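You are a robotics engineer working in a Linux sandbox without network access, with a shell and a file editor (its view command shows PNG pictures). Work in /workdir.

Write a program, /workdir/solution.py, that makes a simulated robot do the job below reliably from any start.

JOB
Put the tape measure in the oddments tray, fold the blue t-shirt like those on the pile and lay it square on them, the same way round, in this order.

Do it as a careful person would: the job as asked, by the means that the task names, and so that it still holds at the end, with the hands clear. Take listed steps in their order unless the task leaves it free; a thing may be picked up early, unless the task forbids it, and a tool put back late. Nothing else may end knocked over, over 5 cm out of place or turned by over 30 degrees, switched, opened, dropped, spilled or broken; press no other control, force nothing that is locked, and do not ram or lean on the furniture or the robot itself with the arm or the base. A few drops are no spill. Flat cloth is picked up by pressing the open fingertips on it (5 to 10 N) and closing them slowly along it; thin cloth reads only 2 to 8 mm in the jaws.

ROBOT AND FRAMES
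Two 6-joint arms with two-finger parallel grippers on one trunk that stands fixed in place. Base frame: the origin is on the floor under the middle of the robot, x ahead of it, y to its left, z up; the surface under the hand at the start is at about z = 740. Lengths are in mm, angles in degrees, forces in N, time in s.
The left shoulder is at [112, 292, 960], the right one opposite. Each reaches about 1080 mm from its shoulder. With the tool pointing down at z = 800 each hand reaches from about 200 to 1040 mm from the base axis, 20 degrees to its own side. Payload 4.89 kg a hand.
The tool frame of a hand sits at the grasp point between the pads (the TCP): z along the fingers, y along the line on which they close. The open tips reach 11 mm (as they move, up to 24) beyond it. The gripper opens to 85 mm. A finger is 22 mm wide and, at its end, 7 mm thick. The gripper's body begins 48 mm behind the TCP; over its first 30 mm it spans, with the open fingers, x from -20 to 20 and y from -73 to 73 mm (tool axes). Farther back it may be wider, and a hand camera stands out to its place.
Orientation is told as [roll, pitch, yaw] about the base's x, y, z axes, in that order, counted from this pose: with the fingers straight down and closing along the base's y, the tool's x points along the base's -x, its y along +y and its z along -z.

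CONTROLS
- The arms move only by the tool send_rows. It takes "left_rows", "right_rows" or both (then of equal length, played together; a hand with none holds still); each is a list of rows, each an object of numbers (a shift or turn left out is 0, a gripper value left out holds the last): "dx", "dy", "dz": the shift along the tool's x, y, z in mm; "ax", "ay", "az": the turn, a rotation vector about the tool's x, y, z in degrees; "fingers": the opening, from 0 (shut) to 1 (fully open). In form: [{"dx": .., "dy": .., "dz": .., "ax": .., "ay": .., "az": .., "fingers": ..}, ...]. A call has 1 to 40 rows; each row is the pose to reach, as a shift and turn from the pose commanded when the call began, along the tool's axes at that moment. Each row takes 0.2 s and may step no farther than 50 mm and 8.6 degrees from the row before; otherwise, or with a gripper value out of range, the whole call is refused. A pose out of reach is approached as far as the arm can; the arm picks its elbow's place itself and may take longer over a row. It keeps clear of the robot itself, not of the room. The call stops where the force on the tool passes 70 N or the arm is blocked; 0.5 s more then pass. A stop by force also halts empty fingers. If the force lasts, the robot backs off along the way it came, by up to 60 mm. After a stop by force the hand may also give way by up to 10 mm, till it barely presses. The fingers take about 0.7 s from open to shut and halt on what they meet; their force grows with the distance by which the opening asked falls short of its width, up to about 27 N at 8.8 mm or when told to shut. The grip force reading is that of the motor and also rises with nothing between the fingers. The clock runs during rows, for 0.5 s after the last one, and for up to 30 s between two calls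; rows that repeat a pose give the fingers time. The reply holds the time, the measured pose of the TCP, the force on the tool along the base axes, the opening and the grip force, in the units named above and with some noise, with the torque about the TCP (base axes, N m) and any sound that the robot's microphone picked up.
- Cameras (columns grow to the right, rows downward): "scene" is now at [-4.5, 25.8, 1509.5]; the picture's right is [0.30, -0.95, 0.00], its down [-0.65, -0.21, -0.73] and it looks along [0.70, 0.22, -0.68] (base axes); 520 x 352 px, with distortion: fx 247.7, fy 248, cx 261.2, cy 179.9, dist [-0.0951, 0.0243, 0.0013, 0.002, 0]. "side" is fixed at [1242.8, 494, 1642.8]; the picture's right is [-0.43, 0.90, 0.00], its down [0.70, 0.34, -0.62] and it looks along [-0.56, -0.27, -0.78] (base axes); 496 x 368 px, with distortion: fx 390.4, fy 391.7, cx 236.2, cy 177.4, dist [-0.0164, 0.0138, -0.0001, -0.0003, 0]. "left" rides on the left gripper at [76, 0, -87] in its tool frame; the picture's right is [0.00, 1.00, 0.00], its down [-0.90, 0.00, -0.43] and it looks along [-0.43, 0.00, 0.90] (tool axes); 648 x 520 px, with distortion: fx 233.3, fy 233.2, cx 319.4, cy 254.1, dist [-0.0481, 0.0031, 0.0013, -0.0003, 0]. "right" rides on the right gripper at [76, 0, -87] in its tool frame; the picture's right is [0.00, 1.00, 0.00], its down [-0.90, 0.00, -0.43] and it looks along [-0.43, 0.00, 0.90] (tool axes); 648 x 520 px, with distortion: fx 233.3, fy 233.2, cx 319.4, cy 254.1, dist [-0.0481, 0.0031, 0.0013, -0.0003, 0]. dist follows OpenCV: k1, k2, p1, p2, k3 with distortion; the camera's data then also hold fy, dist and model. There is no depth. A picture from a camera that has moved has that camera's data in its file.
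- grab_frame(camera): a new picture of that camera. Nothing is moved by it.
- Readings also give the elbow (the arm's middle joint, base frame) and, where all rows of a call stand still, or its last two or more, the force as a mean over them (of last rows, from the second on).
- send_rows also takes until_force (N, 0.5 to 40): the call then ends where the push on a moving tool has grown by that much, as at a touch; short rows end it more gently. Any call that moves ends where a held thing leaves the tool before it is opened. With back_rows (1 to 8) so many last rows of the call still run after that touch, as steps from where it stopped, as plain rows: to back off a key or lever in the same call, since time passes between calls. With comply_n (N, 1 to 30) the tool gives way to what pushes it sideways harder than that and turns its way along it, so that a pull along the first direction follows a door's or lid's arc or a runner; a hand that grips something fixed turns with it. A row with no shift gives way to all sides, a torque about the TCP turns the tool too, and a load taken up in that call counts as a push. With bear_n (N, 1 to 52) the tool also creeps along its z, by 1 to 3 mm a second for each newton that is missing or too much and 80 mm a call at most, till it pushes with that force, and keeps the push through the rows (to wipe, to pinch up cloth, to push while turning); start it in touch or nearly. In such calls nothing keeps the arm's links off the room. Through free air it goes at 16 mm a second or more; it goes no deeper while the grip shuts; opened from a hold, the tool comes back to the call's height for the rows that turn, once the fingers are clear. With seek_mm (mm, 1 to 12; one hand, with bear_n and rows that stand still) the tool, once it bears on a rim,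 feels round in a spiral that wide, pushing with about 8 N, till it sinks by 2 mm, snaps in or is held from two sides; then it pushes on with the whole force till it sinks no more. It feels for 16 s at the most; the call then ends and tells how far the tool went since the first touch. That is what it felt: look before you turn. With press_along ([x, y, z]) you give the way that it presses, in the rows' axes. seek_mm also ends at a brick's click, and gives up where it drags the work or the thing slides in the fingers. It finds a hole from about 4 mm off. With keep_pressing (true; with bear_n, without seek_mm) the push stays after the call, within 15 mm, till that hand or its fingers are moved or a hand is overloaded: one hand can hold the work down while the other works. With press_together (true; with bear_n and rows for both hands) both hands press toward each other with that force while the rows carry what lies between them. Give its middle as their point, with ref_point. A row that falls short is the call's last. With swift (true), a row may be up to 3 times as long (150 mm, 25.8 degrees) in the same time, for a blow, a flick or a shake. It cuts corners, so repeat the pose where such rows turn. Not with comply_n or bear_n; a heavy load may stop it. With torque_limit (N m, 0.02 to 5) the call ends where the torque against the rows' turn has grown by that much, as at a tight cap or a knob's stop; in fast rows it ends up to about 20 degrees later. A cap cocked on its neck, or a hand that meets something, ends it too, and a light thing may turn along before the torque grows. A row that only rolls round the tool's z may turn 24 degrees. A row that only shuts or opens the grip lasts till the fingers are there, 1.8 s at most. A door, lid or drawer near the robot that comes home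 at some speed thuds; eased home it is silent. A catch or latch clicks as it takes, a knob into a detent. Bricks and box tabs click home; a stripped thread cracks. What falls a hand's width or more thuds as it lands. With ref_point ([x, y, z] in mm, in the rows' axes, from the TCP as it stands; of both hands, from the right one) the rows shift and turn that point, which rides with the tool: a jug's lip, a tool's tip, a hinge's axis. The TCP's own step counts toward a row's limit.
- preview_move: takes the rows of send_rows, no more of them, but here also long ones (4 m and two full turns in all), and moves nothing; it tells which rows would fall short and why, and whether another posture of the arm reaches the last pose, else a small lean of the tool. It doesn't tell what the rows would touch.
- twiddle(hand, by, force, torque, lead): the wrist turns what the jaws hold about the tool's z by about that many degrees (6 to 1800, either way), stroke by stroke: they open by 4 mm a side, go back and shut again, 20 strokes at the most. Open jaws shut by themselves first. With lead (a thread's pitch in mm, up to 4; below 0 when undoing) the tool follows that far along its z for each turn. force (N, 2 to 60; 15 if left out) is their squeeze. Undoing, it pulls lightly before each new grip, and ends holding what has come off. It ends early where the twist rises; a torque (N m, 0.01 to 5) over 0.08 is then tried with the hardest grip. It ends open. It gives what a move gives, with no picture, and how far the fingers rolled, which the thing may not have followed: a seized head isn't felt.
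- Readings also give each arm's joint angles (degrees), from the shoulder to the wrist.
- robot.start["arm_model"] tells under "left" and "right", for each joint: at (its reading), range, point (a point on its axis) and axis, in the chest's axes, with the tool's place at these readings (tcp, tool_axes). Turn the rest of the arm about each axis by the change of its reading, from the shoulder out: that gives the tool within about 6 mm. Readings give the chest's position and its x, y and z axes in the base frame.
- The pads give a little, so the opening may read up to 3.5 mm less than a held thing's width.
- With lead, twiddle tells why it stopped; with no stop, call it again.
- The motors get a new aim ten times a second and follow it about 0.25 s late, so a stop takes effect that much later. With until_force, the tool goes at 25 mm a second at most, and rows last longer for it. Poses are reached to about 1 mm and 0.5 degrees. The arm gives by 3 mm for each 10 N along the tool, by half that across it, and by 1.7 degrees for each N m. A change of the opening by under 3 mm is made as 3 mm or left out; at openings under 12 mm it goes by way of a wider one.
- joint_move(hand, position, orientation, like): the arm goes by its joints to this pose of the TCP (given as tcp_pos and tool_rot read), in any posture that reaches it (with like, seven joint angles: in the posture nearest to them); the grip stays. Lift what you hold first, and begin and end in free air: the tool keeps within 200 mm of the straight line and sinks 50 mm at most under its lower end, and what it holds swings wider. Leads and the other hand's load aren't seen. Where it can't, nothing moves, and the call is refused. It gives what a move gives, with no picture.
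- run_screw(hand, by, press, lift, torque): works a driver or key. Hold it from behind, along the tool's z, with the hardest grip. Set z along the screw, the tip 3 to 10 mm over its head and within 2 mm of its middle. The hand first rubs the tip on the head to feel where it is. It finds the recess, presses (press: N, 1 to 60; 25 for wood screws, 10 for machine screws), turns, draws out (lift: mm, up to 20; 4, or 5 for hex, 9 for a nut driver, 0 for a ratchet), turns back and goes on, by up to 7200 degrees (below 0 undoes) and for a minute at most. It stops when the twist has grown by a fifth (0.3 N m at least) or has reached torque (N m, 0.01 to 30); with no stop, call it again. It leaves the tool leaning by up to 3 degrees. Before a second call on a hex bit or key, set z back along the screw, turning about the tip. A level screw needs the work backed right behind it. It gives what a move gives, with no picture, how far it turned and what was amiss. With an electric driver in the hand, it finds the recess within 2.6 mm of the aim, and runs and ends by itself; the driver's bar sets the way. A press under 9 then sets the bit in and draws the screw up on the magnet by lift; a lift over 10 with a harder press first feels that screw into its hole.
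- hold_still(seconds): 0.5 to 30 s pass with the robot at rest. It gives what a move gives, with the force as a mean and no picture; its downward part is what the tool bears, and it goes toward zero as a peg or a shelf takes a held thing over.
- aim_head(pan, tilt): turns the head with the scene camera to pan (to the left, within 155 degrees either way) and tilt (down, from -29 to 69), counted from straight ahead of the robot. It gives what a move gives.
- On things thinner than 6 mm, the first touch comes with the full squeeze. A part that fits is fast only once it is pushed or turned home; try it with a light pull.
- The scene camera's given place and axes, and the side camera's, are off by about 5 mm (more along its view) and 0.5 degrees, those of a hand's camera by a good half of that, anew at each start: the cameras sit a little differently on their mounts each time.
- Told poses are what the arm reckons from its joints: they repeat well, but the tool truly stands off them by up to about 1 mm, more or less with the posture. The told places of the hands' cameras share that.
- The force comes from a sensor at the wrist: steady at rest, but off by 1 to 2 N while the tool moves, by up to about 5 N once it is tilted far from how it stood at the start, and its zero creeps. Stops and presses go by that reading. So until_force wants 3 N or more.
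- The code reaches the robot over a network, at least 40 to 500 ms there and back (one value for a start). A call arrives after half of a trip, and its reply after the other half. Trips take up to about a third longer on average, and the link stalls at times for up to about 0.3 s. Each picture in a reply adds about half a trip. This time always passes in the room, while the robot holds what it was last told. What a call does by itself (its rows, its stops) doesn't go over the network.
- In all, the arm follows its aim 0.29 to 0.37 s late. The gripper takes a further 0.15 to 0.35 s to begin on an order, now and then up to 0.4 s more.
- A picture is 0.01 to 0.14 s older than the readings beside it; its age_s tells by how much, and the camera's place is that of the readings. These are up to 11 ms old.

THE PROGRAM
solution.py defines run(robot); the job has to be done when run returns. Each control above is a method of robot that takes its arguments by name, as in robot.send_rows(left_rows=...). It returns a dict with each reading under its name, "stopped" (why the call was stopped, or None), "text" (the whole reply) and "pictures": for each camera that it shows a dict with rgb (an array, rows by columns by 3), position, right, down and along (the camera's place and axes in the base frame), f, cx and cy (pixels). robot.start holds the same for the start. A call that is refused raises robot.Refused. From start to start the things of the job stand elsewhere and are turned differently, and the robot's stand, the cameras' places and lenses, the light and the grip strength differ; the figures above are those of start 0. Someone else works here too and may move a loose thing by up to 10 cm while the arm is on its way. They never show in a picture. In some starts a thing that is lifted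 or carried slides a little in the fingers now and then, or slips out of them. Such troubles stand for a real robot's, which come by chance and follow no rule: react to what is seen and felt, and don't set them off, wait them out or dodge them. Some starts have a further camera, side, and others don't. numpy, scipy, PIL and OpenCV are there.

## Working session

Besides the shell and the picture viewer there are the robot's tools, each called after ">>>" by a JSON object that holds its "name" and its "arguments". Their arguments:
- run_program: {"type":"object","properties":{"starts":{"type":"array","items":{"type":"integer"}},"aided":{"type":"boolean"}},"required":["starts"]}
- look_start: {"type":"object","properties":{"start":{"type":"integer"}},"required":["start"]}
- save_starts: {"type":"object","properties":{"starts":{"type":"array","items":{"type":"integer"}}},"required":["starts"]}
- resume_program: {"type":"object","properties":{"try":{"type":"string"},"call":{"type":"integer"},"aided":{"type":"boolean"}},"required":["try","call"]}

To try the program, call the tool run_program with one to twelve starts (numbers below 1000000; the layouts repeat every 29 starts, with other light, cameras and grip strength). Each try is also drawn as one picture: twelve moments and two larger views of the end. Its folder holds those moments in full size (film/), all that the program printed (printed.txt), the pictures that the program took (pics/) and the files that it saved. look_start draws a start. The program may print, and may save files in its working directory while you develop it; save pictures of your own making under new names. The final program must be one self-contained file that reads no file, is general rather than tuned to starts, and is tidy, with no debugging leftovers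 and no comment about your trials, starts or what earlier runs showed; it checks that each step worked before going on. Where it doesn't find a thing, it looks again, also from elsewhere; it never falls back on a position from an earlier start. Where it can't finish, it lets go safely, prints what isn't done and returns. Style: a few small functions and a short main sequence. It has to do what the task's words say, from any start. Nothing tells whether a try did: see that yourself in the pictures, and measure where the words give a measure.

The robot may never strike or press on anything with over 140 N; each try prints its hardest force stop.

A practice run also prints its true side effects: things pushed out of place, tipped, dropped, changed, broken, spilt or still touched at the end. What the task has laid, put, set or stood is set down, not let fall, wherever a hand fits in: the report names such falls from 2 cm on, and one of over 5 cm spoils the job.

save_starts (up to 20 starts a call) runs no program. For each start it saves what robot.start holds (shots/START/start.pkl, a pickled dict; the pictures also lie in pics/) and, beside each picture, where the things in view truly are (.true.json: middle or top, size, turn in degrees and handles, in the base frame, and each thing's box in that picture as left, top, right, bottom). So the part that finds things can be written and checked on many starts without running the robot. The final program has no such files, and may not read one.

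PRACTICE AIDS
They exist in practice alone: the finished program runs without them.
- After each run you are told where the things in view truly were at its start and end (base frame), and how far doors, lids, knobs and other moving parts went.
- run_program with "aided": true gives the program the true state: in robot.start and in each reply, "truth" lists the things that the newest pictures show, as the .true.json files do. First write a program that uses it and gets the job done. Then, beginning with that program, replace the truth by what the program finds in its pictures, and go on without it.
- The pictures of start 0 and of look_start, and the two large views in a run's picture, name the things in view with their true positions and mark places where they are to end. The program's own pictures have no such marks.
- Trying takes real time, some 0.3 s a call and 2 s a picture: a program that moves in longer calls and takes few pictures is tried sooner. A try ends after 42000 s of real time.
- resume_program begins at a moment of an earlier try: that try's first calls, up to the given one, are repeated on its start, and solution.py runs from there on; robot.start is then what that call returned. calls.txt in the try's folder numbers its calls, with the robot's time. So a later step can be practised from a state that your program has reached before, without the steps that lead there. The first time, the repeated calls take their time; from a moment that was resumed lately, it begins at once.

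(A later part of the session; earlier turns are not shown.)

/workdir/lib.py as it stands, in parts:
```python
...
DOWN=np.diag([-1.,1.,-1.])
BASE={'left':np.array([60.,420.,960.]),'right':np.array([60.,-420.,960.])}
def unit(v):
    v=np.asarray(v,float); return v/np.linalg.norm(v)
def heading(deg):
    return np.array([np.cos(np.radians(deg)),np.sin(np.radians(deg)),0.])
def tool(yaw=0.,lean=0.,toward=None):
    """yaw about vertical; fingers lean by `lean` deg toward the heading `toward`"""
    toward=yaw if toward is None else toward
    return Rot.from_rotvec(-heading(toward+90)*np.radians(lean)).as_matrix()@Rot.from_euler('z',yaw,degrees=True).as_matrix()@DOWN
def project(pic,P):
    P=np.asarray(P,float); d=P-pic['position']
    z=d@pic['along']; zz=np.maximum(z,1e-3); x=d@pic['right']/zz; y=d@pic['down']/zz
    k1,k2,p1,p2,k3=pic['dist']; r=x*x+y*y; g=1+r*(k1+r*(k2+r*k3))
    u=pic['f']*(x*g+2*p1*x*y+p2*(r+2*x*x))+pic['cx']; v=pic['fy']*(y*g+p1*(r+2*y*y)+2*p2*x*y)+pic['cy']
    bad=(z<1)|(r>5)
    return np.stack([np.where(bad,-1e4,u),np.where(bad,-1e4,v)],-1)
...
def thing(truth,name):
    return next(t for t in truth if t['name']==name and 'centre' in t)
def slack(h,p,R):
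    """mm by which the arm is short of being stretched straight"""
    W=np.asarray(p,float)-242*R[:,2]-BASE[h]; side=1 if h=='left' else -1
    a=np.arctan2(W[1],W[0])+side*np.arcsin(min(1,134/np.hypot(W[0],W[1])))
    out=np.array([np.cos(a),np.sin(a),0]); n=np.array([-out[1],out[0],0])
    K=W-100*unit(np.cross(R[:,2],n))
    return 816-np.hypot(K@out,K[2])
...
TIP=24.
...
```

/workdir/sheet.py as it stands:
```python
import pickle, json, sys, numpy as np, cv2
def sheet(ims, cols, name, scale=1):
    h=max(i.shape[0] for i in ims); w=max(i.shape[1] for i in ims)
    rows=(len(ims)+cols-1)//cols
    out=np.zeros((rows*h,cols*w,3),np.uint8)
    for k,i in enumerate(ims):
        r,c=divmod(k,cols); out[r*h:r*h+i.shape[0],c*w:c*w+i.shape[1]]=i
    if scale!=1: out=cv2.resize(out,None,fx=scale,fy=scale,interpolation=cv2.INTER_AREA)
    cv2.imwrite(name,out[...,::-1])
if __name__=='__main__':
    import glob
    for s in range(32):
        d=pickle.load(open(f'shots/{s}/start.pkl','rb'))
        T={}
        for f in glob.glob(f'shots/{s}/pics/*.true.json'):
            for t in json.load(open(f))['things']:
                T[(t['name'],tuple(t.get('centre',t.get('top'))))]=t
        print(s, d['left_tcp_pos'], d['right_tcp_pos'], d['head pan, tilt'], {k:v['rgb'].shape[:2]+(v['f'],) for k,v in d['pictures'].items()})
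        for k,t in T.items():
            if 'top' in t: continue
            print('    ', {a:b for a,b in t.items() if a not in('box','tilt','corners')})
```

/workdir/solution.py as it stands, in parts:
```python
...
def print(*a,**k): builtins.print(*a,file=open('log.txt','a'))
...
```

View /workdir/v/t.png

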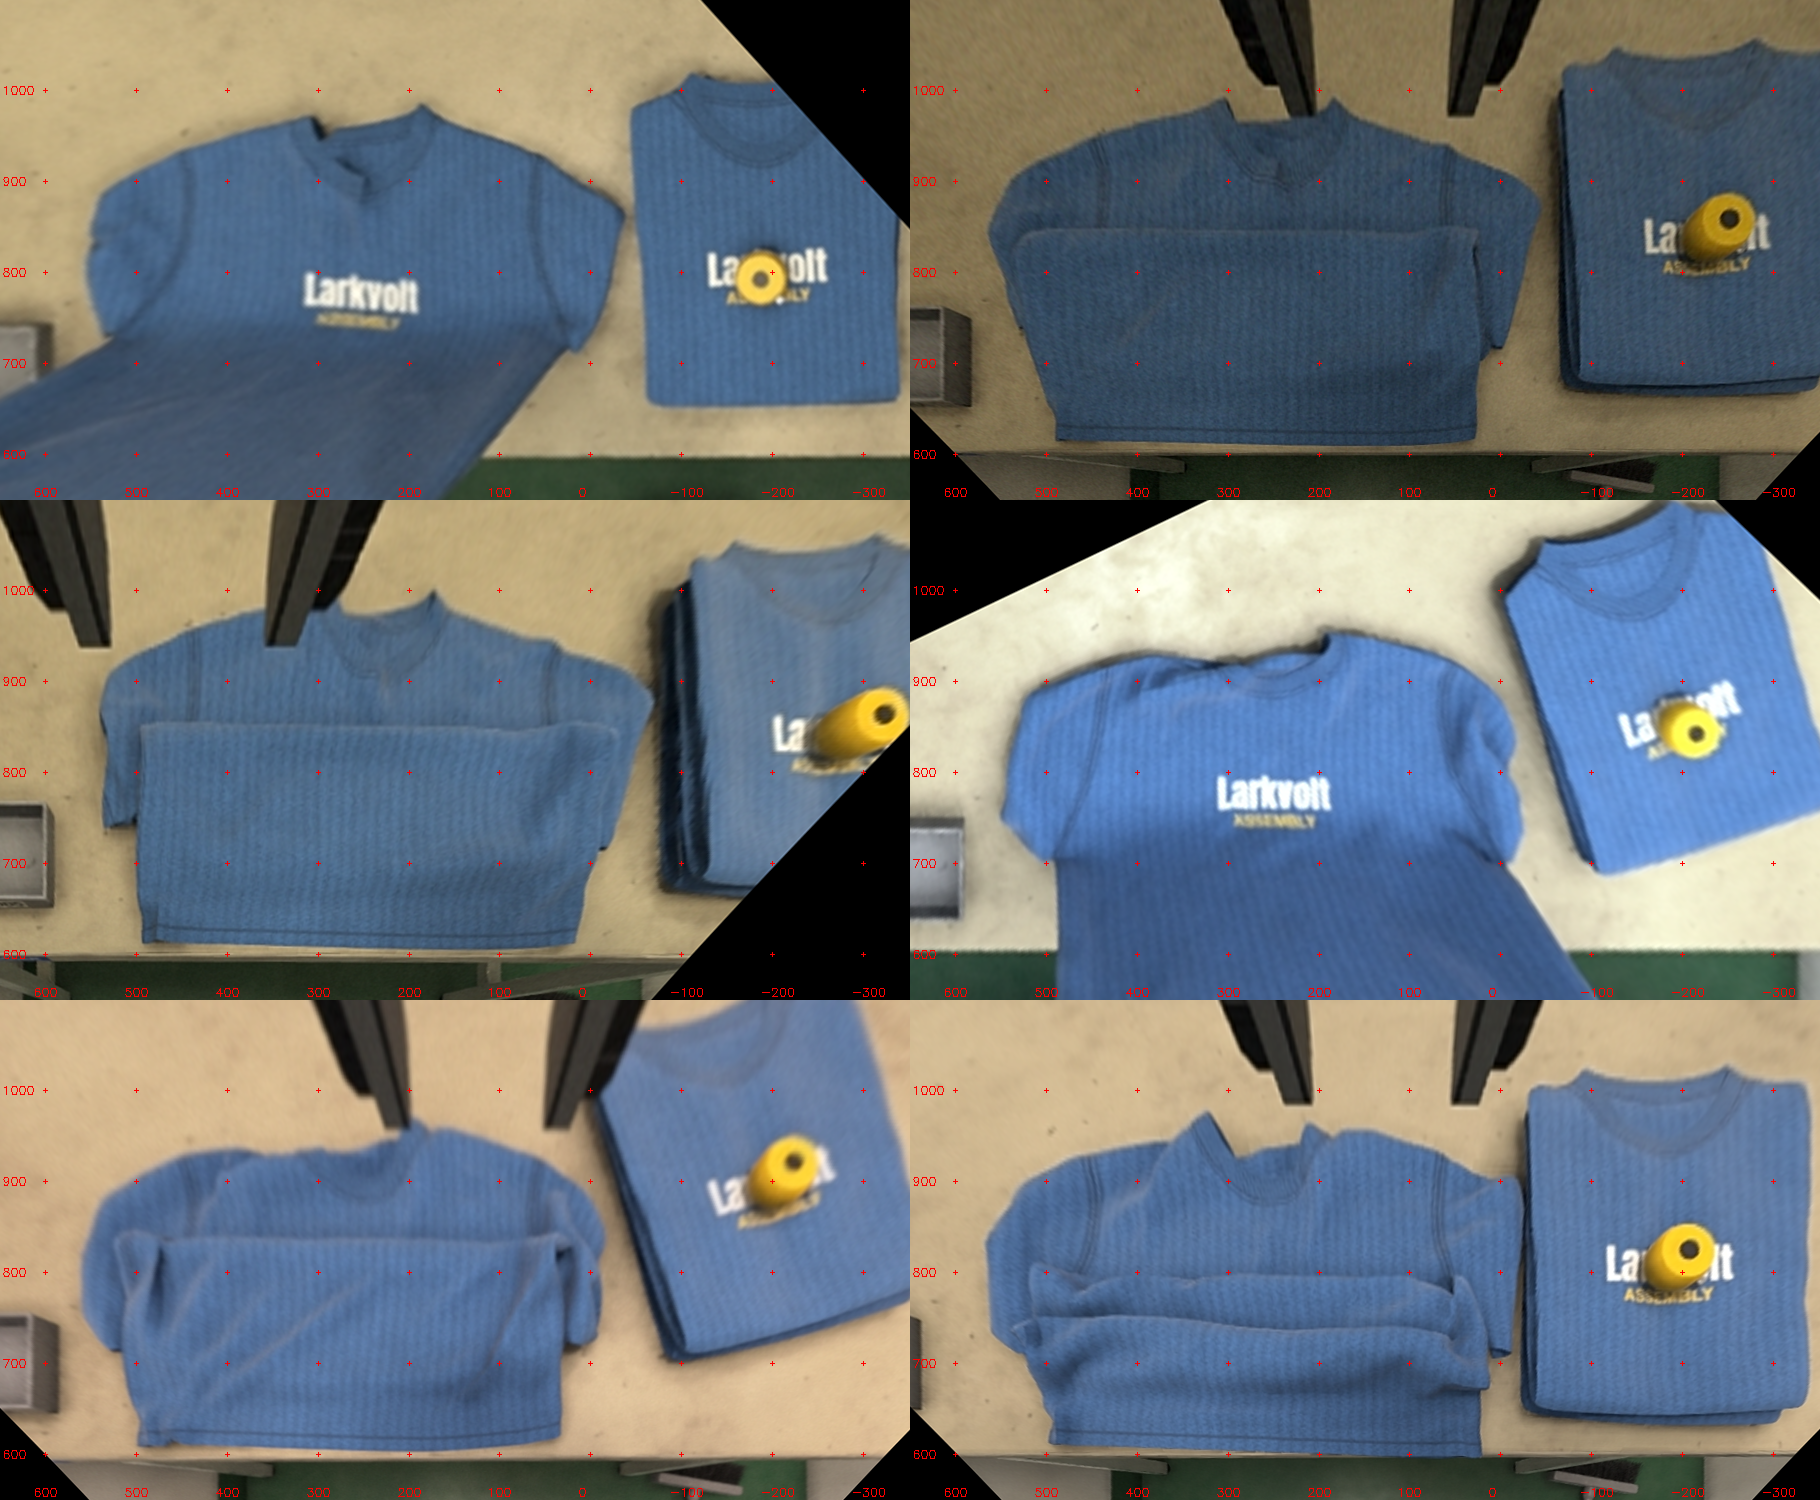

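```bash
cd /workdir; cat fake.py; python3 - <<'E'
import pickle,numpy as np
d=pickle.load(open('shots/0/start.pkl','rb'))
import json
print(json.dumps(d['arm_model']['left']))
E
grep -h -i "short\|stop" runs/005_start1/log.txt | head -3; python3 - <<'E'
import json,glob,numpy as np
for s in range(29):
    T={}
    for f in glob.glob(f'/workdir/shots/{s}/pics/*.true.json'):
        for t in json.load(open(f))['things']:
            if 'centre' in t: T[(t['name'],t['centre'][2]>760)]=t
    p=[t for k,t in T.items() if k[0].startswith('folded') and k[1]]
    tr=[t for k,t in T.items() if k[0].startswith('odd')]
    sh=[t for k,t in T.items() if k[0].startswith('blue')]
    print(s, p[0]['centre'] if p else None, round(p[0]['yaw']+90) if p else None, tr[0]['centre'] if tr else None, tr[0]['yaw'] if tr else None, sh[0]['own_corners'][:2] if sh else None, sh[0]['top_z'] if sh else None)
E
```

```text
"""kinematic stand-in for the robot, to catch slips in the code before a slow try"""
import pickle, json, glob, sys, os, numpy as np
from scipy.spatial.transform import Rotation as Rot
from lib import DOWN, slack
class Refused(Exception): pass
class Fake:
    Refused=Refused
    def __init__(s,n):
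        s.start=pickle.load(open(f'/workdir/shots/{n}/start.pkl','rb'))
        s.start['truth']=[t for f in glob.glob(f'/workdir/shots/{n}/pics/*.true.json') for t in json.load(open(f))['things']]
        s.start['truth']+=[dict(name='folded works t-shirt',centre=[850,-150,760],yaw=-90)]; s.start['truth']+=[dict(name='oddments tray',centre=[700,690,750])]; s.r=dict(s.start); s.t=0
    def send_rows(s,**k):
        r=dict(s.r); n=0
        for h in ('left','right'):
            rows=k.get(h+'_rows')
            if not rows: continue
            assert 1<=len(rows)<=40; assert n in (0,len(rows)); n=len(rows)
            p0=np.array(r[h+'_tcp_pos']); R0=Rot.from_euler('xyz',r[h+'_tool_rot'],degrees=True).as_matrix()@DOWN; p,R=p0,R0
            for w in rows:
                q=p0+R0@[w.get(a,0) for a in('dx','dy','dz')]; Q=R0@Rot.from_rotvec([w.get(a,0) for a in('ax','ay','az')],degrees=True).as_matrix()
                m=3 if k.get('swift') else 1
                assert np.linalg.norm(q-p)<=50*m,('step',np.linalg.norm(q-p)); assert np.degrees(Rot.from_matrix(R.T@Q).magnitude())<=8.6*m
                p,R=q,Q
                if 'fingers' in w: assert 0<=w['fingers']<=1; r[h+'_finger_gap']=max(4.4,85*w['fingers'])
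            r[h+'_tcp_pos']=list(map(float,p.round(1))); r[h+'_tool_rot']=list(map(float,Rot.from_matrix(R@DOWN).as_euler('xyz',degrees=True).round(1)))
        s.t+=n*.2+.7; r['t']=s.t; s.r=r; return r
    def grab_frame(s,camera): s.t+=.2; return dict(s.r)
    def aim_head(s,**k): s.t+=1; return dict(s.r)
    def hold_still(s,seconds): s.t+=seconds; return dict(s.r)
if __name__=='__main__':
    import solution; os.makedirs('/tmp/fk',exist_ok=True); os.chdir('/tmp/fk')
    for n in sys.argv[1:]: solution.run(Fake(int(n)))
{"at": [-22.08, -0.48, 0.0, 111.97, 111.5, 90.0, -22.04], "range": [[-170.0, 170.0], [-95.0, 112.0], [0.0, 0.0], [2.0, 164.0], [-66.0, 273.0], [-170.0, 170.0], [-175.0, 175.0]], "point": [[60.0, 420.0, 0.0], [111.9, 292.1, 0.0], [111.9, 292.1, 0.0], [59.4, 412.2, 425.0], [397.4, 549.3, 281.3], [445.1, 431.6, 281.3], [537.8, 469.2, 181.4]], "axis": [[0.0, 0.0, -1.0], [-0.3759, 0.9267, 0.0], [0.0, 0.0, 0.0], [-0.3759, 0.9267, 0.0], [0.3759, -0.9267, 0.0], [0.9267, 0.3759, 0.0001], [-0.0001, 0.0, 1.0]], "slides": [false, false, false, false, false, false, false], "tcp": [537.8, 469.2, 39.3], "tool_axes": [[-1.0, -0.0006, -0.0001], [-0.0006, 1.0, 0.0], [0.0001, 0.0, -1.0]]}
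  short of reach right -18
  short of reach right -6
  short of reach right -21
0 [907.0, -162.0, 769.0] 18 [700.0, 640.0, 752.0] -90.0 [[830.0, 503.0, 742.0], [837.0, 32.0, 742.0]] 804.0
1 None None [700.0, 640.0, 752.0] -90.0 [[778.0, 552.0, 742.0], [809.0, 82.0, 742.0]] 804.0
2 [874.0, -82.0, 769.0] 4 [700.0, 740.0, 752.0] -90.0 [[796.0, 645.0, 742.0], [841.0, 176.0, 742.0]] 804.0
3 [829.0, -115.0, 769.0] -1 None None [[768.0, 554.0, 742.0], [870.0, 94.0, 742.0]] 805.0
4 None None None None [[746.0, 617.0, 742.0], [764.0, 147.0, 742.0]] 804.0
5 [818.0, -153.0, 769.0] 0 [700.0, 690.0, 752.0] -90.0 [[744.0, 579.0, 742.0], [761.0, 108.0, 742.0]] 804.0
6 None None None None [[842.0, 596.0, 742.0], [850.0, 125.0, 742.0]] 804.0
7 [847.0, -194.0, 769.0] 2 [700.0, 640.0, 752.0] -90.0 [[854.0, 547.0, 742.0], [738.0, 91.0, 742.0]] 804.0
8 None None [700.0, 690.0, 752.0] -90.0 [[822.0, 559.0, 742.0], [777.0, 90.0, 742.0]] 804.0
9 None None [750.0, 640.0, 752.0] -90.0 [[847.0, 492.0, 742.0], [835.0, 21.0, 742.0]] 804.0
10 None None [750.0, 640.0, 752.0] -90.0 [[821.0, 550.0, 742.0], [854.0, 80.0, 742.0]] 804.0
11 None None [700.0, 690.0, 752.0] -90.0 [[864.0, 593.0, 742.0], [730.0, 141.0, 742.0]] 804.0
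12 [837.0, -115.0, 769.0] 2 [700.0, 740.0, 752.0] -90.0 [[815.0, 664.0, 742.0], [766.0, 196.0, 742.0]] 804.0
13 [858.0, -152.0, 769.0] -2 None None [[827.0, 610.0, 742.0], [787.0, 141.0, 742.0]] 804.0
14 None None None None [[852.0, 619.0, 742.0], [795.0, 152.0, 742.0]] 804.0
15 [846.0, -106.0, 769.0] 0 None None [[825.0, 611.0, 742.0], [792.0, 141.0, 742.0]] 804.0
16 None None [750.0, 640.0, 752.0] -90.0 [[821.0, 519.0, 742.0], [795.0, 49.0, 742.0]] 804.0
17 [897.0, -142.0, 769.0] 4 [750.0, 690.0, 752.0] -90.0 [[854.0, 562.0, 742.0], [864.0, 91.0, 742.0]] 804.0
18 None None [700.0, 640.0, 752.0] -90.0 [[744.0, 489.0, 742.0], [757.0, 18.0, 742.0]] 804.0
19 [830.0, -63.0, 769.0] -3 [700.0, 740.0, 752.0] -90.0 [[814.0, 601.0, 742.0], [880.0, 134.0, 742.0]] 804.0
20 None None [750.0, 640.0, 752.0] -90.0 [[808.0, 499.0, 742.0], [776.0, 29.0, 742.0]] 804.0
21 None None [700.0, 640.0, 752.0] -90.0 [[756.0, 527.0, 742.0], [756.0, 55.0, 742.0]] 804.0
22 [902.0, -177.0, 769.0] 12 None None [[836.0, 555.0, 742.0], [851.0, 84.0, 742.0]] 804.0
23 [801.0, -105.0, 769.0] 0 None None [[852.0, 574.0, 742.0], [801.0, 106.0, 742.0]] 804.0
24 None None [700.0, 690.0, 752.0] -90.0 [[788.0, 596.0, 742.0], [743.0, 127.0, 742.0]] 804.0
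25 [815.0, -95.0, 769.0] 1 None None [[767.0, 611.0, 742.0], [796.0, 140.0, 742.0]] 804.0
26 [826.0, -123.0, 769.0] -7 None None [[834.0, 563.0, 742.0], [806.0, 92.0, 742.0]] 804.0
27 None None [750.0, 640.0, 752.0] -90.0 [[790.0, 484.0, 742.0], [792.0, 13.0, 742.0]] 804.0
28 None None [700.0, 690.0, 752.0] -90.0 [[777.0, 589.0, 742.0], [739.0, 120.0, 742.0]] 804.0
```

```bash
cd /workdir; cat > arms.py <<'E'
"""offline capsule model of both arms"""
import numpy as np
from lib import BASE, unit, tool, TIP, slack, heading
def capsules(h,p,R,gap=30):
    side=1 if h=='left' else -1; B=BASE[h]; z=R[:,2]; p=np.asarray(p,float)
    W=p-242*z; d=W-B
    a=np.arctan2(d[1],d[0])+side*np.arcsin(min(1,134/np.hypot(d[0],d[1])))
    out=np.array([np.cos(a),np.sin(a),0]); n=np.array([-out[1],out[0],0]); inn=-side*n
    w=unit(np.cross(z,n)); K=W-100*w; K0=K-127*inn
    r,hz=(K-B)@out,(K-B)[2]; D=min(np.hypot(r,hz),816.9)
    el=np.arctan2(hz,r)+np.arccos((425**2+D*D-392**2)/(2*425*D))
    E=B+425*(np.cos(el)*out+[0,0,np.sin(el)])
    y=R[:,1]; cam=p+76*R[:,0]-87*z
    return dict(upper=(B+138*inn,E+138*inn,55),elbow=(E+170*inn,E-10*inn,58),fore=(E+7*inn,K0,42),w1=(K0-20*inn,K,42),w2=(K-25*w,W,42),w3=(W-25*z,p-150*z,42),body=(p-150*z,p-85*z,42),
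        link=(p-62*z-48*y,p-62*z+48*y,22),f1=(p-45*z+(gap/2+8)*y,p+14*z+(gap/2+4)*y,12),f2=(p-45*z-(gap/2+8)*y,p+14*z-(gap/2+4)*y,12),cam=(cam,cam-30*z,22))
T=np.linspace(0,1,14)[:,None]
def pts(c):
    P=np.concatenate([a+(b-a)*T for a,b,r in c.values()]); r=np.repeat([v[2] for v in c.values()],len(T)); return P,r,np.repeat(list(c),len(T))
def clearance(l,r):
    P,a,na=pts(capsules('left',*l)); Q,b,nb=pts(capsules('right',*r))
    D=np.linalg.norm(P[:,None]-Q[None],axis=2)-a[:,None]-b[None]; i,j=np.unravel_index(D.argmin(),D.shape)
    return round(D.min()),str(na[i]),str(nb[j])
def lowest(h,p,R):
    c=capsules(h,p,R); return min((round(min(a[2],b[2])-r),k) for k,(a,b,r) in c.items() if k[0]!='f' or k=='fore')
def at(tip,R): return np.array(tip,float)-TIP*R[:,2],R
if __name__=='__main__':
    from scipy.spatial.transform import Rotation as Rot
    from lib import DOWN
    E=lambda *e: Rot.from_euler('xyz',e,degrees=True).as_matrix()@DOWN
    print(clearance(([626.6,225.7,930.4],E(-1.6,-4.2,.9)),([653.5,128,1041.3],E(.3,-17.9,-.3))))
    print(clearance(([644,236,888],E(.3,-1.4,-13)),([653.5,128,1041.3],E(.3,-17.9,-.3))))
    print(capsules('left',[537.8,469.2,999.5],tool())['elbow'])
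    print('B simultaneous: left H_r, right S_r')
    for ll,lr in ((0,30),(20,30),(25,35)): print(ll,lr,clearance(at([625,125,745],tool(0,ll,-70)),at([940,110,745],tool(0,lr,30))),slack('right',*at([940,110,745],tool(0,lr,30))))
    print('A simultaneous: left S_r, right H_r')
    for ll,lr in ((10,0),(20,20),(25,25)): print(ll,lr,clearance(at([945,110,745],tool(0,ll,-20)),at([625,125,745],tool(0,lr,90))),slack('left',*at([945,110,745],tool(0,ll,-20))))
    print('B strip: left far, right near')
    for y in (280,380):
      for ll,lr in ((0,25),(15,30)): print(y,ll,lr,clearance(at([905,y,750],tool(-90,ll,-40)),at([655,y,750],tool(-90,lr,55))),slack('right',*at([655,y,750],tool(-90,lr,55))))
E
python3 arms.py
```

```text
(-6, 'w3', 'link')
(-4, 'w3', 'link')
(array([ 120.61859396,  261.13555038, 1384.98526176]), array([  52.96141672,  427.93634884, 1384.98526176]), 58)
B simultaneous: left H_r, right S_r
0 30 (74, 'body', 'w2') 17.836341907795145
20 30 (105, 'link', 'w2') 17.836341907795145
25 35 (101, 'link', 'w2') 31.86690803512579
A simultaneous: left S_r, right H_r
10 0 (73, 'w2', 'w3') 32.54383533172302
20 20 (75, 'w2', 'w3') 74.04708411905278
25 25 (73, 'w2', 'body') 92.34801888725178
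B strip: left far, right near
280 0 25 (114, 'elbow', 'w3') 111.51009431641955
280 15 30 (82, 'w2', 'cam') 127.98094915240961
380 0 25 (103, 'elbow', 'w3') 32.39641698198102
380 15 30 (83, 'w2', 'cam') 48.82177391186656
```

```bash
cd /workdir; cat > tmp1.py <<'E'
import pickle,numpy as np,os
from lib import *
from sheet import sheet
ims=[]
for s in (0,3,4,8,9,14):
    for n in ('s_left','s_right'):
        p=pickle.load(open(f'runs/005_start{s}/{n}.pkl','rb')); ims.append(p['rgb'])
        print(s,n,p['rgb'].shape,p['f'],[t['name'] for t in p['truth']])
sheet(ims,4,'v/t.png',.72)
E
python3 tmp1.py
```

```text
0 s_left (520, 648, 3) 233.3 ['tape measure', 'oddments tray', 'blue works t-shirt']
0 s_right (520, 648, 3) 233.3 ['tape measure', 'oddments tray', 'blue works t-shirt']
3 s_left (520, 648, 3) 233.3 ['tape measure', 'oddments tray', 'blue works t-shirt', 'folded works t-shirt', 'folded works t-shirt']
3 s_right (520, 648, 3) 233.3 ['tape measure', 'oddments tray', 'blue works t-shirt', 'folded works t-shirt', 'folded works t-shirt']
4 s_left (520, 648, 3) 233.3 ['tape measure', 'oddments tray', 'blue works t-shirt', 'folded works t-shirt']
4 s_right (520, 648, 3) 233.3 ['tape measure', 'oddments tray', 'blue works t-shirt', 'folded works t-shirt']
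8 s_left (520, 648, 3) 233.3 ['tape measure', 'oddments tray', 'blue works t-shirt']
8 s_right (520, 648, 3) 233.3 ['tape measure', 'oddments tray', 'blue works t-shirt']
9 s_left (520, 648, 3) 233.3 ['tape measure', 'oddments tray', 'blue works t-shirt']
9 s_right (520, 648, 3) 233.3 ['tape measure', 'oddments tray', 'blue works t-shirt']
14 s_left (520, 648, 3) 233.3 ['tape measure', 'oddments tray', 'blue works t-shirt', 'folded works t-shirt']
14 s_right (520, 648, 3) 233.3 ['tape measure', 'oddments tray', 'blue works t-shirt', 'folded works t-shirt']
```

View /workdir/v/t.png

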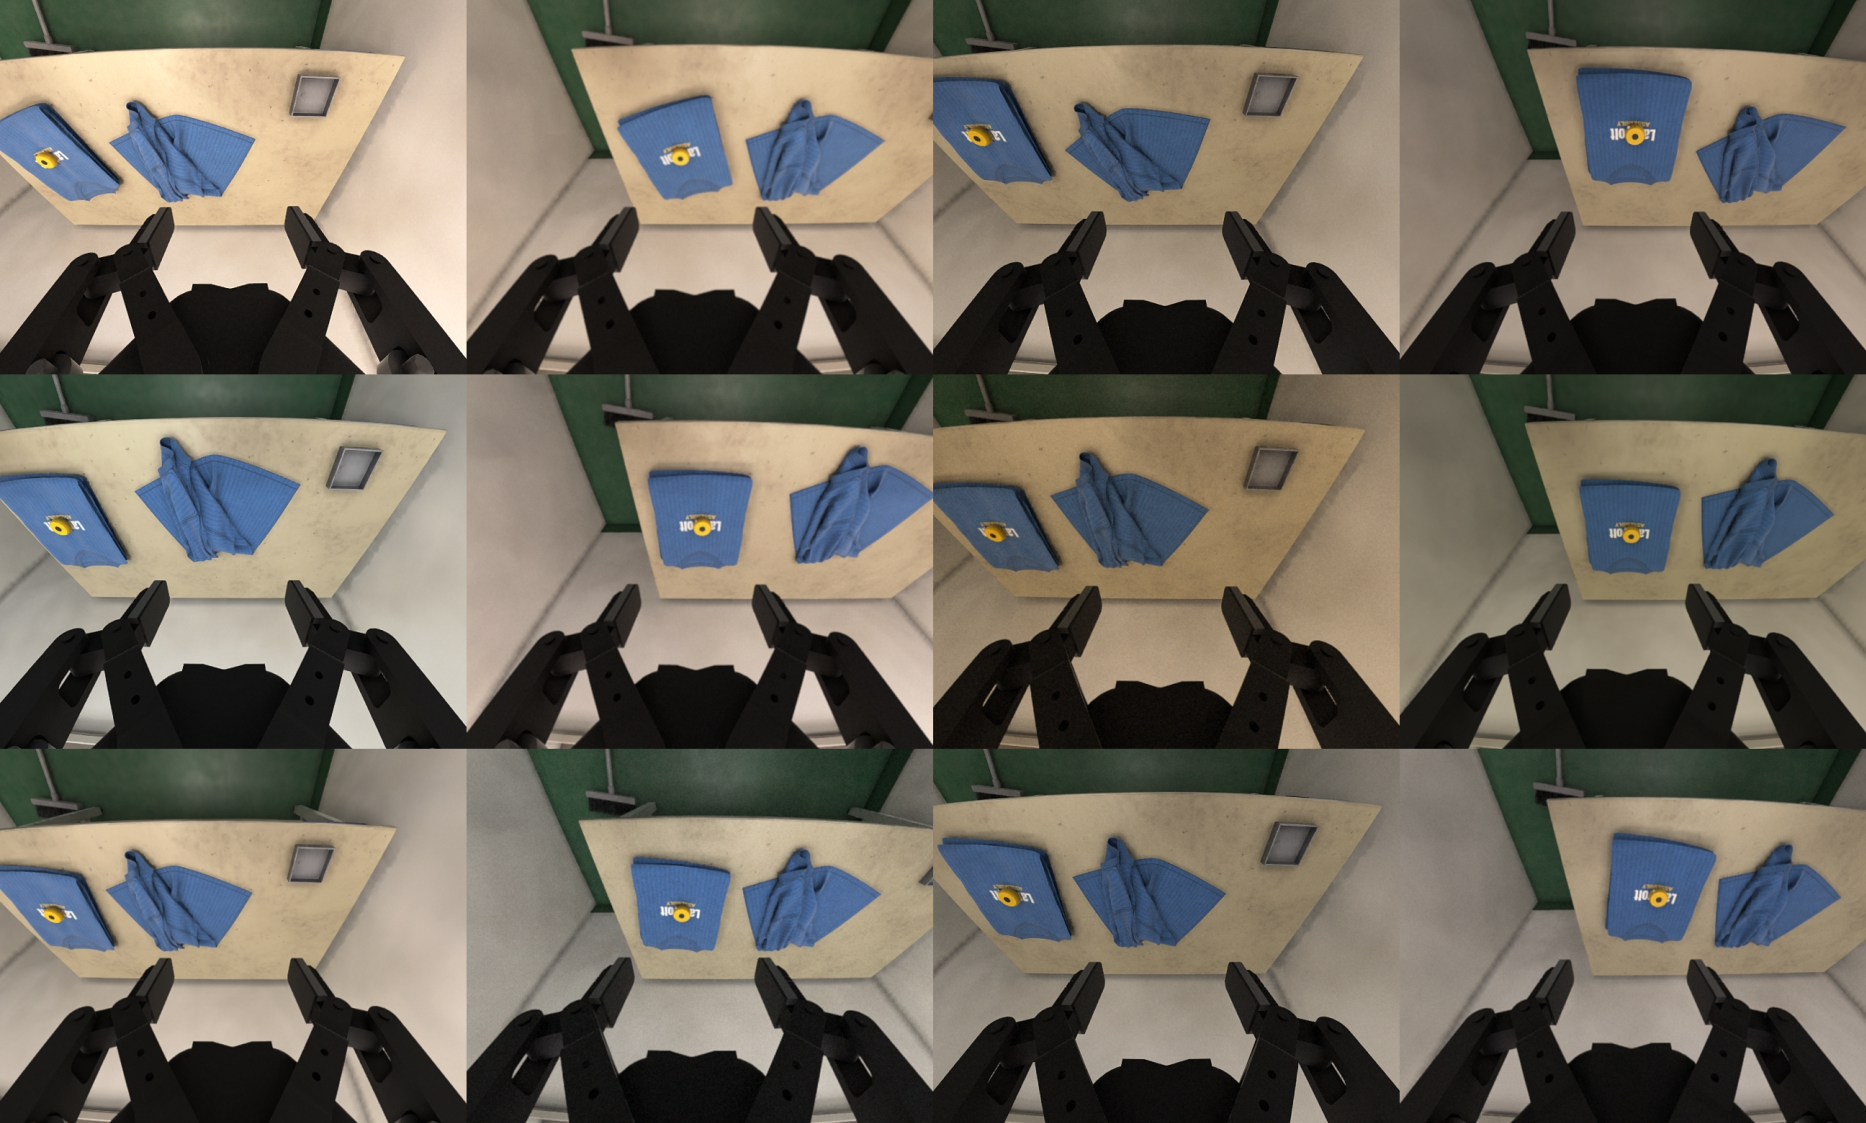

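```bash
cd /workdir; cat > eye.py <<'E'
TABLE=740.
CELL=2.
XS,YS=np.meshgrid(np.arange(480,1300,CELL),np.arange(-480,960,CELL),indexing='ij')
def chart(pic,z):
    """the picture laid on the level plane z, as float colours; black where the plane is not seen"""
    uv=project(pic,np.stack([XS,YS,np.full_like(XS,z)],-1)).astype(np.float32)
    return cv2.remap(cv2.GaussianBlur(pic['rgb'].astype(np.float32),(0,0),.6),uv[...,0],uv[...,1],cv2.INTER_LINEAR)
def disc(mm):
    n=int(mm/CELL)|1; return cv2.getStructuringElement(cv2.MORPH_ELLIPSE,(n,n))
def opened(mask,mm): return cv2.morphologyEx(mask.astype(np.uint8),cv2.MORPH_OPEN,disc(mm))>0
def blobs(mask,least):
    lab,n=ndi.label(mask); area=ndi.sum(mask,lab,range(1,n+1))*CELL**2
    return [lab==i+1 for i in np.argsort(-area) if area[i]>least]
def spots(mask): return np.stack([XS[mask],YS[mask]],1)
def blueness(im): return (im[...,2]-im[...,0])/(im[...,2]+im[...,0]+8)
def cloth(im): return opened(ndi.binary_fill_holes((blueness(im)>.1)&(im[...,2]>1.08*im[...,1])),8)
def find_tape(pic,z):
    im=chart(pic,z+11); yellow=(blueness(im)<-.42)&(im[...,1]>.55*im[...,0])&(im[...,0]>50)
    for b in blobs(opened(ndi.binary_fill_holes(yellow),30),1500):
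        if b.sum()*CELL**2<6000: return np.r_[spots(b).mean(0),z]
def table_top(im):
    tone=blueness(im); warm=(im[...,0]>im[...,1])&(tone<-.06)&(im[...,0]>50)
    mid=np.median(tone[warm&(XS>650)&(abs(YS-300)<450)])
    top=blobs(opened(warm&(tone<mid*.7),14),1e4)[0]
    hull=np.zeros(top.shape,np.uint8); cv2.fillConvexPoly(hull,cv2.convexHull(cv2.findNonZero(top.astype(np.uint8))),1)
    return hull>0,mid
def find_tray(pic):
    im=chart(pic,TABLE+12); top,mid=table_top(im); tone=blueness(im)
    grey=top&(tone>mid*.62)&(tone<.08)&~ndi.binary_dilation(cloth(im),disc(20))
    for b in blobs(opened(ndi.binary_fill_holes(cv2.morphologyEx(grey.astype(np.uint8),cv2.MORPH_CLOSE,disc(10))),50),7000):
        c,size,turn=cv2.minAreaRect(spots(b).astype(np.float32))
        if 85<min(size) and max(size)<150: return np.r_[c,TABLE],(turn+45)%90-45
def near_edge(pic):
    im=chart(pic,TABLE); top,_=table_top(im); band=abs(YS[0]-300)<200
    return float(np.median(XS[top[:,band].argmax(0),0]))
def hem_corners(pic,pile=None):
    masks=blobs(cloth(chart(pic,TABLE+2))&(XS>560),4e4)
    m=max(masks,key=lambda b: spots(b)[:,1].mean()); P=spots(m)
    H=cv2.convexHull(P.astype(np.float32))[:,0]; D=np.linalg.norm(H[:,None]-H[None],axis=2)
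    ends=sorted(H[list(np.unravel_index(D.argmax(),D.shape))],key=lambda p:-p[1]); out=[]
    for c,side in zip(ends,(1,-1)):
        inward=P[np.linalg.norm(P-c,axis=1)<55].mean(0)-c
        out.append((np.r_[c,TABLE],np.degrees(np.arctan2(inward[1],inward[0]))+45*side))
    return out
def find_pile(pic,z=779.):
    masks=blobs(cloth(chart(pic,z))&(XS>560),4e4)
    m=min(masks,key=lambda b: spots(b)[:,1].mean()); P=spots(m)
    c,size,turn=cv2.minAreaRect(P.astype(np.float32)); t=(turn+45)%90-45
    U,L=heading(t)[:2],heading(t+90)[:2]
    return np.round(c),round(t,1),np.ptp(P@U).round(),np.ptp(P@L).round()
E
cat > tmp1.py <<'E'
import pickle,numpy as np,os,json,glob
from lib import *
from scipy import ndimage as ndi
exec(open('eye.py').read())
np.set_printoptions(precision=1,suppress=True)
for s in (0,1,2,3,4,5,7,8,9,11,14,18):
    l,r=[pickle.load(open(f'runs/005_start{s}/{n}.pkl','rb')) for n in('s_left','s_right')]
    T=l['truth']+[t for f in glob.glob(f'/workdir/shots/{s}/pics/*.true.json') for t in json.load(open(f))['things']]
    sh=thing(T,'blue works t-shirt'); A,B=np.array(sh['own_corners'][:2]); yaw=np.degrees(np.arctan2(*(A-B)[1::-1]))-90
    (a,ya),(b,yb)=hem_corners(l); tr=find_tray(l)
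    P=[(t['centre'],round(t['yaw']+90,1)) for t in T if t['name'].startswith('folded') and 'centre' in t and t['centre'][2]>760][:1]
    print(s,'tape',(find_tape(r,779)-thing(T,'tape measure')['centre'])[:2],'tray',(tr[0]-thing(T,'oddments tray')['centre'])[:2],round(tr[1]),'edge',near_edge(l),'hem',(a-A)[:2],(b-B)[:2],round(ya-yaw),round(yb-yaw),'pile',find_pile(r),P)
E
python3 tmp1.py
```

```text
0 tape [-7.2  0.4] tray [ 2. -3.] 0 edge 598.0 hem [ -2. -11.] [9. 6.] -21 30 pile (array([ 879., -167.]), 18.2, np.float64(342.0), np.float64(266.0)) [([907.0, -162.0, 769.0], 18.0)]
1 tape [2.6 3.2] tray [1. 5.] 0 edge 596.0 hem [ 0. -6.] [5. 8.] -21 26 pile (array([ 837., -168.]), 4.8, np.float64(349.0), np.float64(272.0)) [([852.0, -169.0, 769.0], 5.0)]
2 tape [-2.9 -1.7] tray [549.5   6.5] -45 edge 596.0 hem [-2. -7.] [1. 8.] -24 27 pile (array([851., -89.]), 4.1, np.float64(346.0), np.float64(274.0)) [([874.0, -82.0, 769.0], 4.0)]Traceback (most recent call last):
  File "/workdir/tmp1.py", line 12, in <module>
    print(s,'tape',(find_tape(r,779)-thing(T,'tape measure')['centre'])[:2],'tray',(tr[0]-thing(T,'oddments tray')['centre'])[:2],round(tr[1]),'edge',near_edge(l),'hem',(a-A)[:2],(b-B)[:2],round(ya-yaw),round(yb-yaw),'pile',find_pile(r),P)
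                                                                                          ~~~~~^^^^^^^^^^^^^^^^^^^
  File "/workdir/lib.py", line 90, in thing
    return next(t for t in truth if t['name']==name and 'centre' in t)
StopIteration
```

```bash
cd /workdir; cat > tmp1.py <<'E'
import pickle,numpy as np,os,json,glob
from lib import *
from sheet import sheet
from scipy import ndimage as ndi
exec(open('eye.py').read())
np.set_printoptions(precision=1,suppress=True)
ims=[]
for s in (0,2,3,14):
    l,r=[pickle.load(open(f'runs/005_start{s}/{n}.pkl','rb')) for n in('s_left','s_right')]
    print([t for t in l['truth'] if t['name'][0] in 'ot'])
    a=chart(l,752); ims+= [a.astype(np.uint8)[::-1,::-1],np.repeat((np.clip(blueness(a)*500+200,0,255)).astype(np.uint8)[::-1,::-1,None],3,2),chart(r,779).astype(np.uint8)[::-1,::-1]]
sheet(ims,3,'v/t.png',.9)
E
python3 tmp1.py
```

```text
[{'name': 'tape measure', 'centre': [867.0, -169.0, 790.0], 'size': [54.0, 54.0, 22.0], 'yaw': -124.0, 'tilt': 0, 'foot_top_z': [779.0, 801.0]}, {'name': 'oddments tray', 'top': [700.0, 640.0, 744.0], 'size': [88.0, 88.0], 'yaw': -90.0}]
[{'name': 'tape measure', 'centre': [834.0, -80.0, 790.0], 'size': [54.0, 54.0, 22.0], 'yaw': -137.0, 'tilt': 0, 'foot_top_z': [779.0, 801.0]}, {'name': 'oddments tray', 'top': [700.0, 740.0, 744.0], 'size': [88.0, 88.0], 'yaw': -90.0}]
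[{'name': 'tape measure', 'centre': [789.0, -109.0, 790.0], 'size': [54.0, 54.0, 22.0], 'yaw': -142.0, 'tilt': 0, 'foot_top_z': [779.0, 801.0]}, {'name': 'oddments tray', 'top': [700.0, 690.0, 744.0], 'size': [88.0, 88.0], 'yaw': -90.0}]
[{'name': 'tape measure', 'centre': [832.0, -35.0, 790.0], 'size': [54.0, 54.0, 22.0], 'yaw': -148.0, 'tilt': 0, 'foot_top_z': [779.0, 801.0]}, {'name': 'oddments tray', 'top': [700.0, 740.0, 744.0], 'size': [88.0, 88.0], 'yaw': -90.0}]
```

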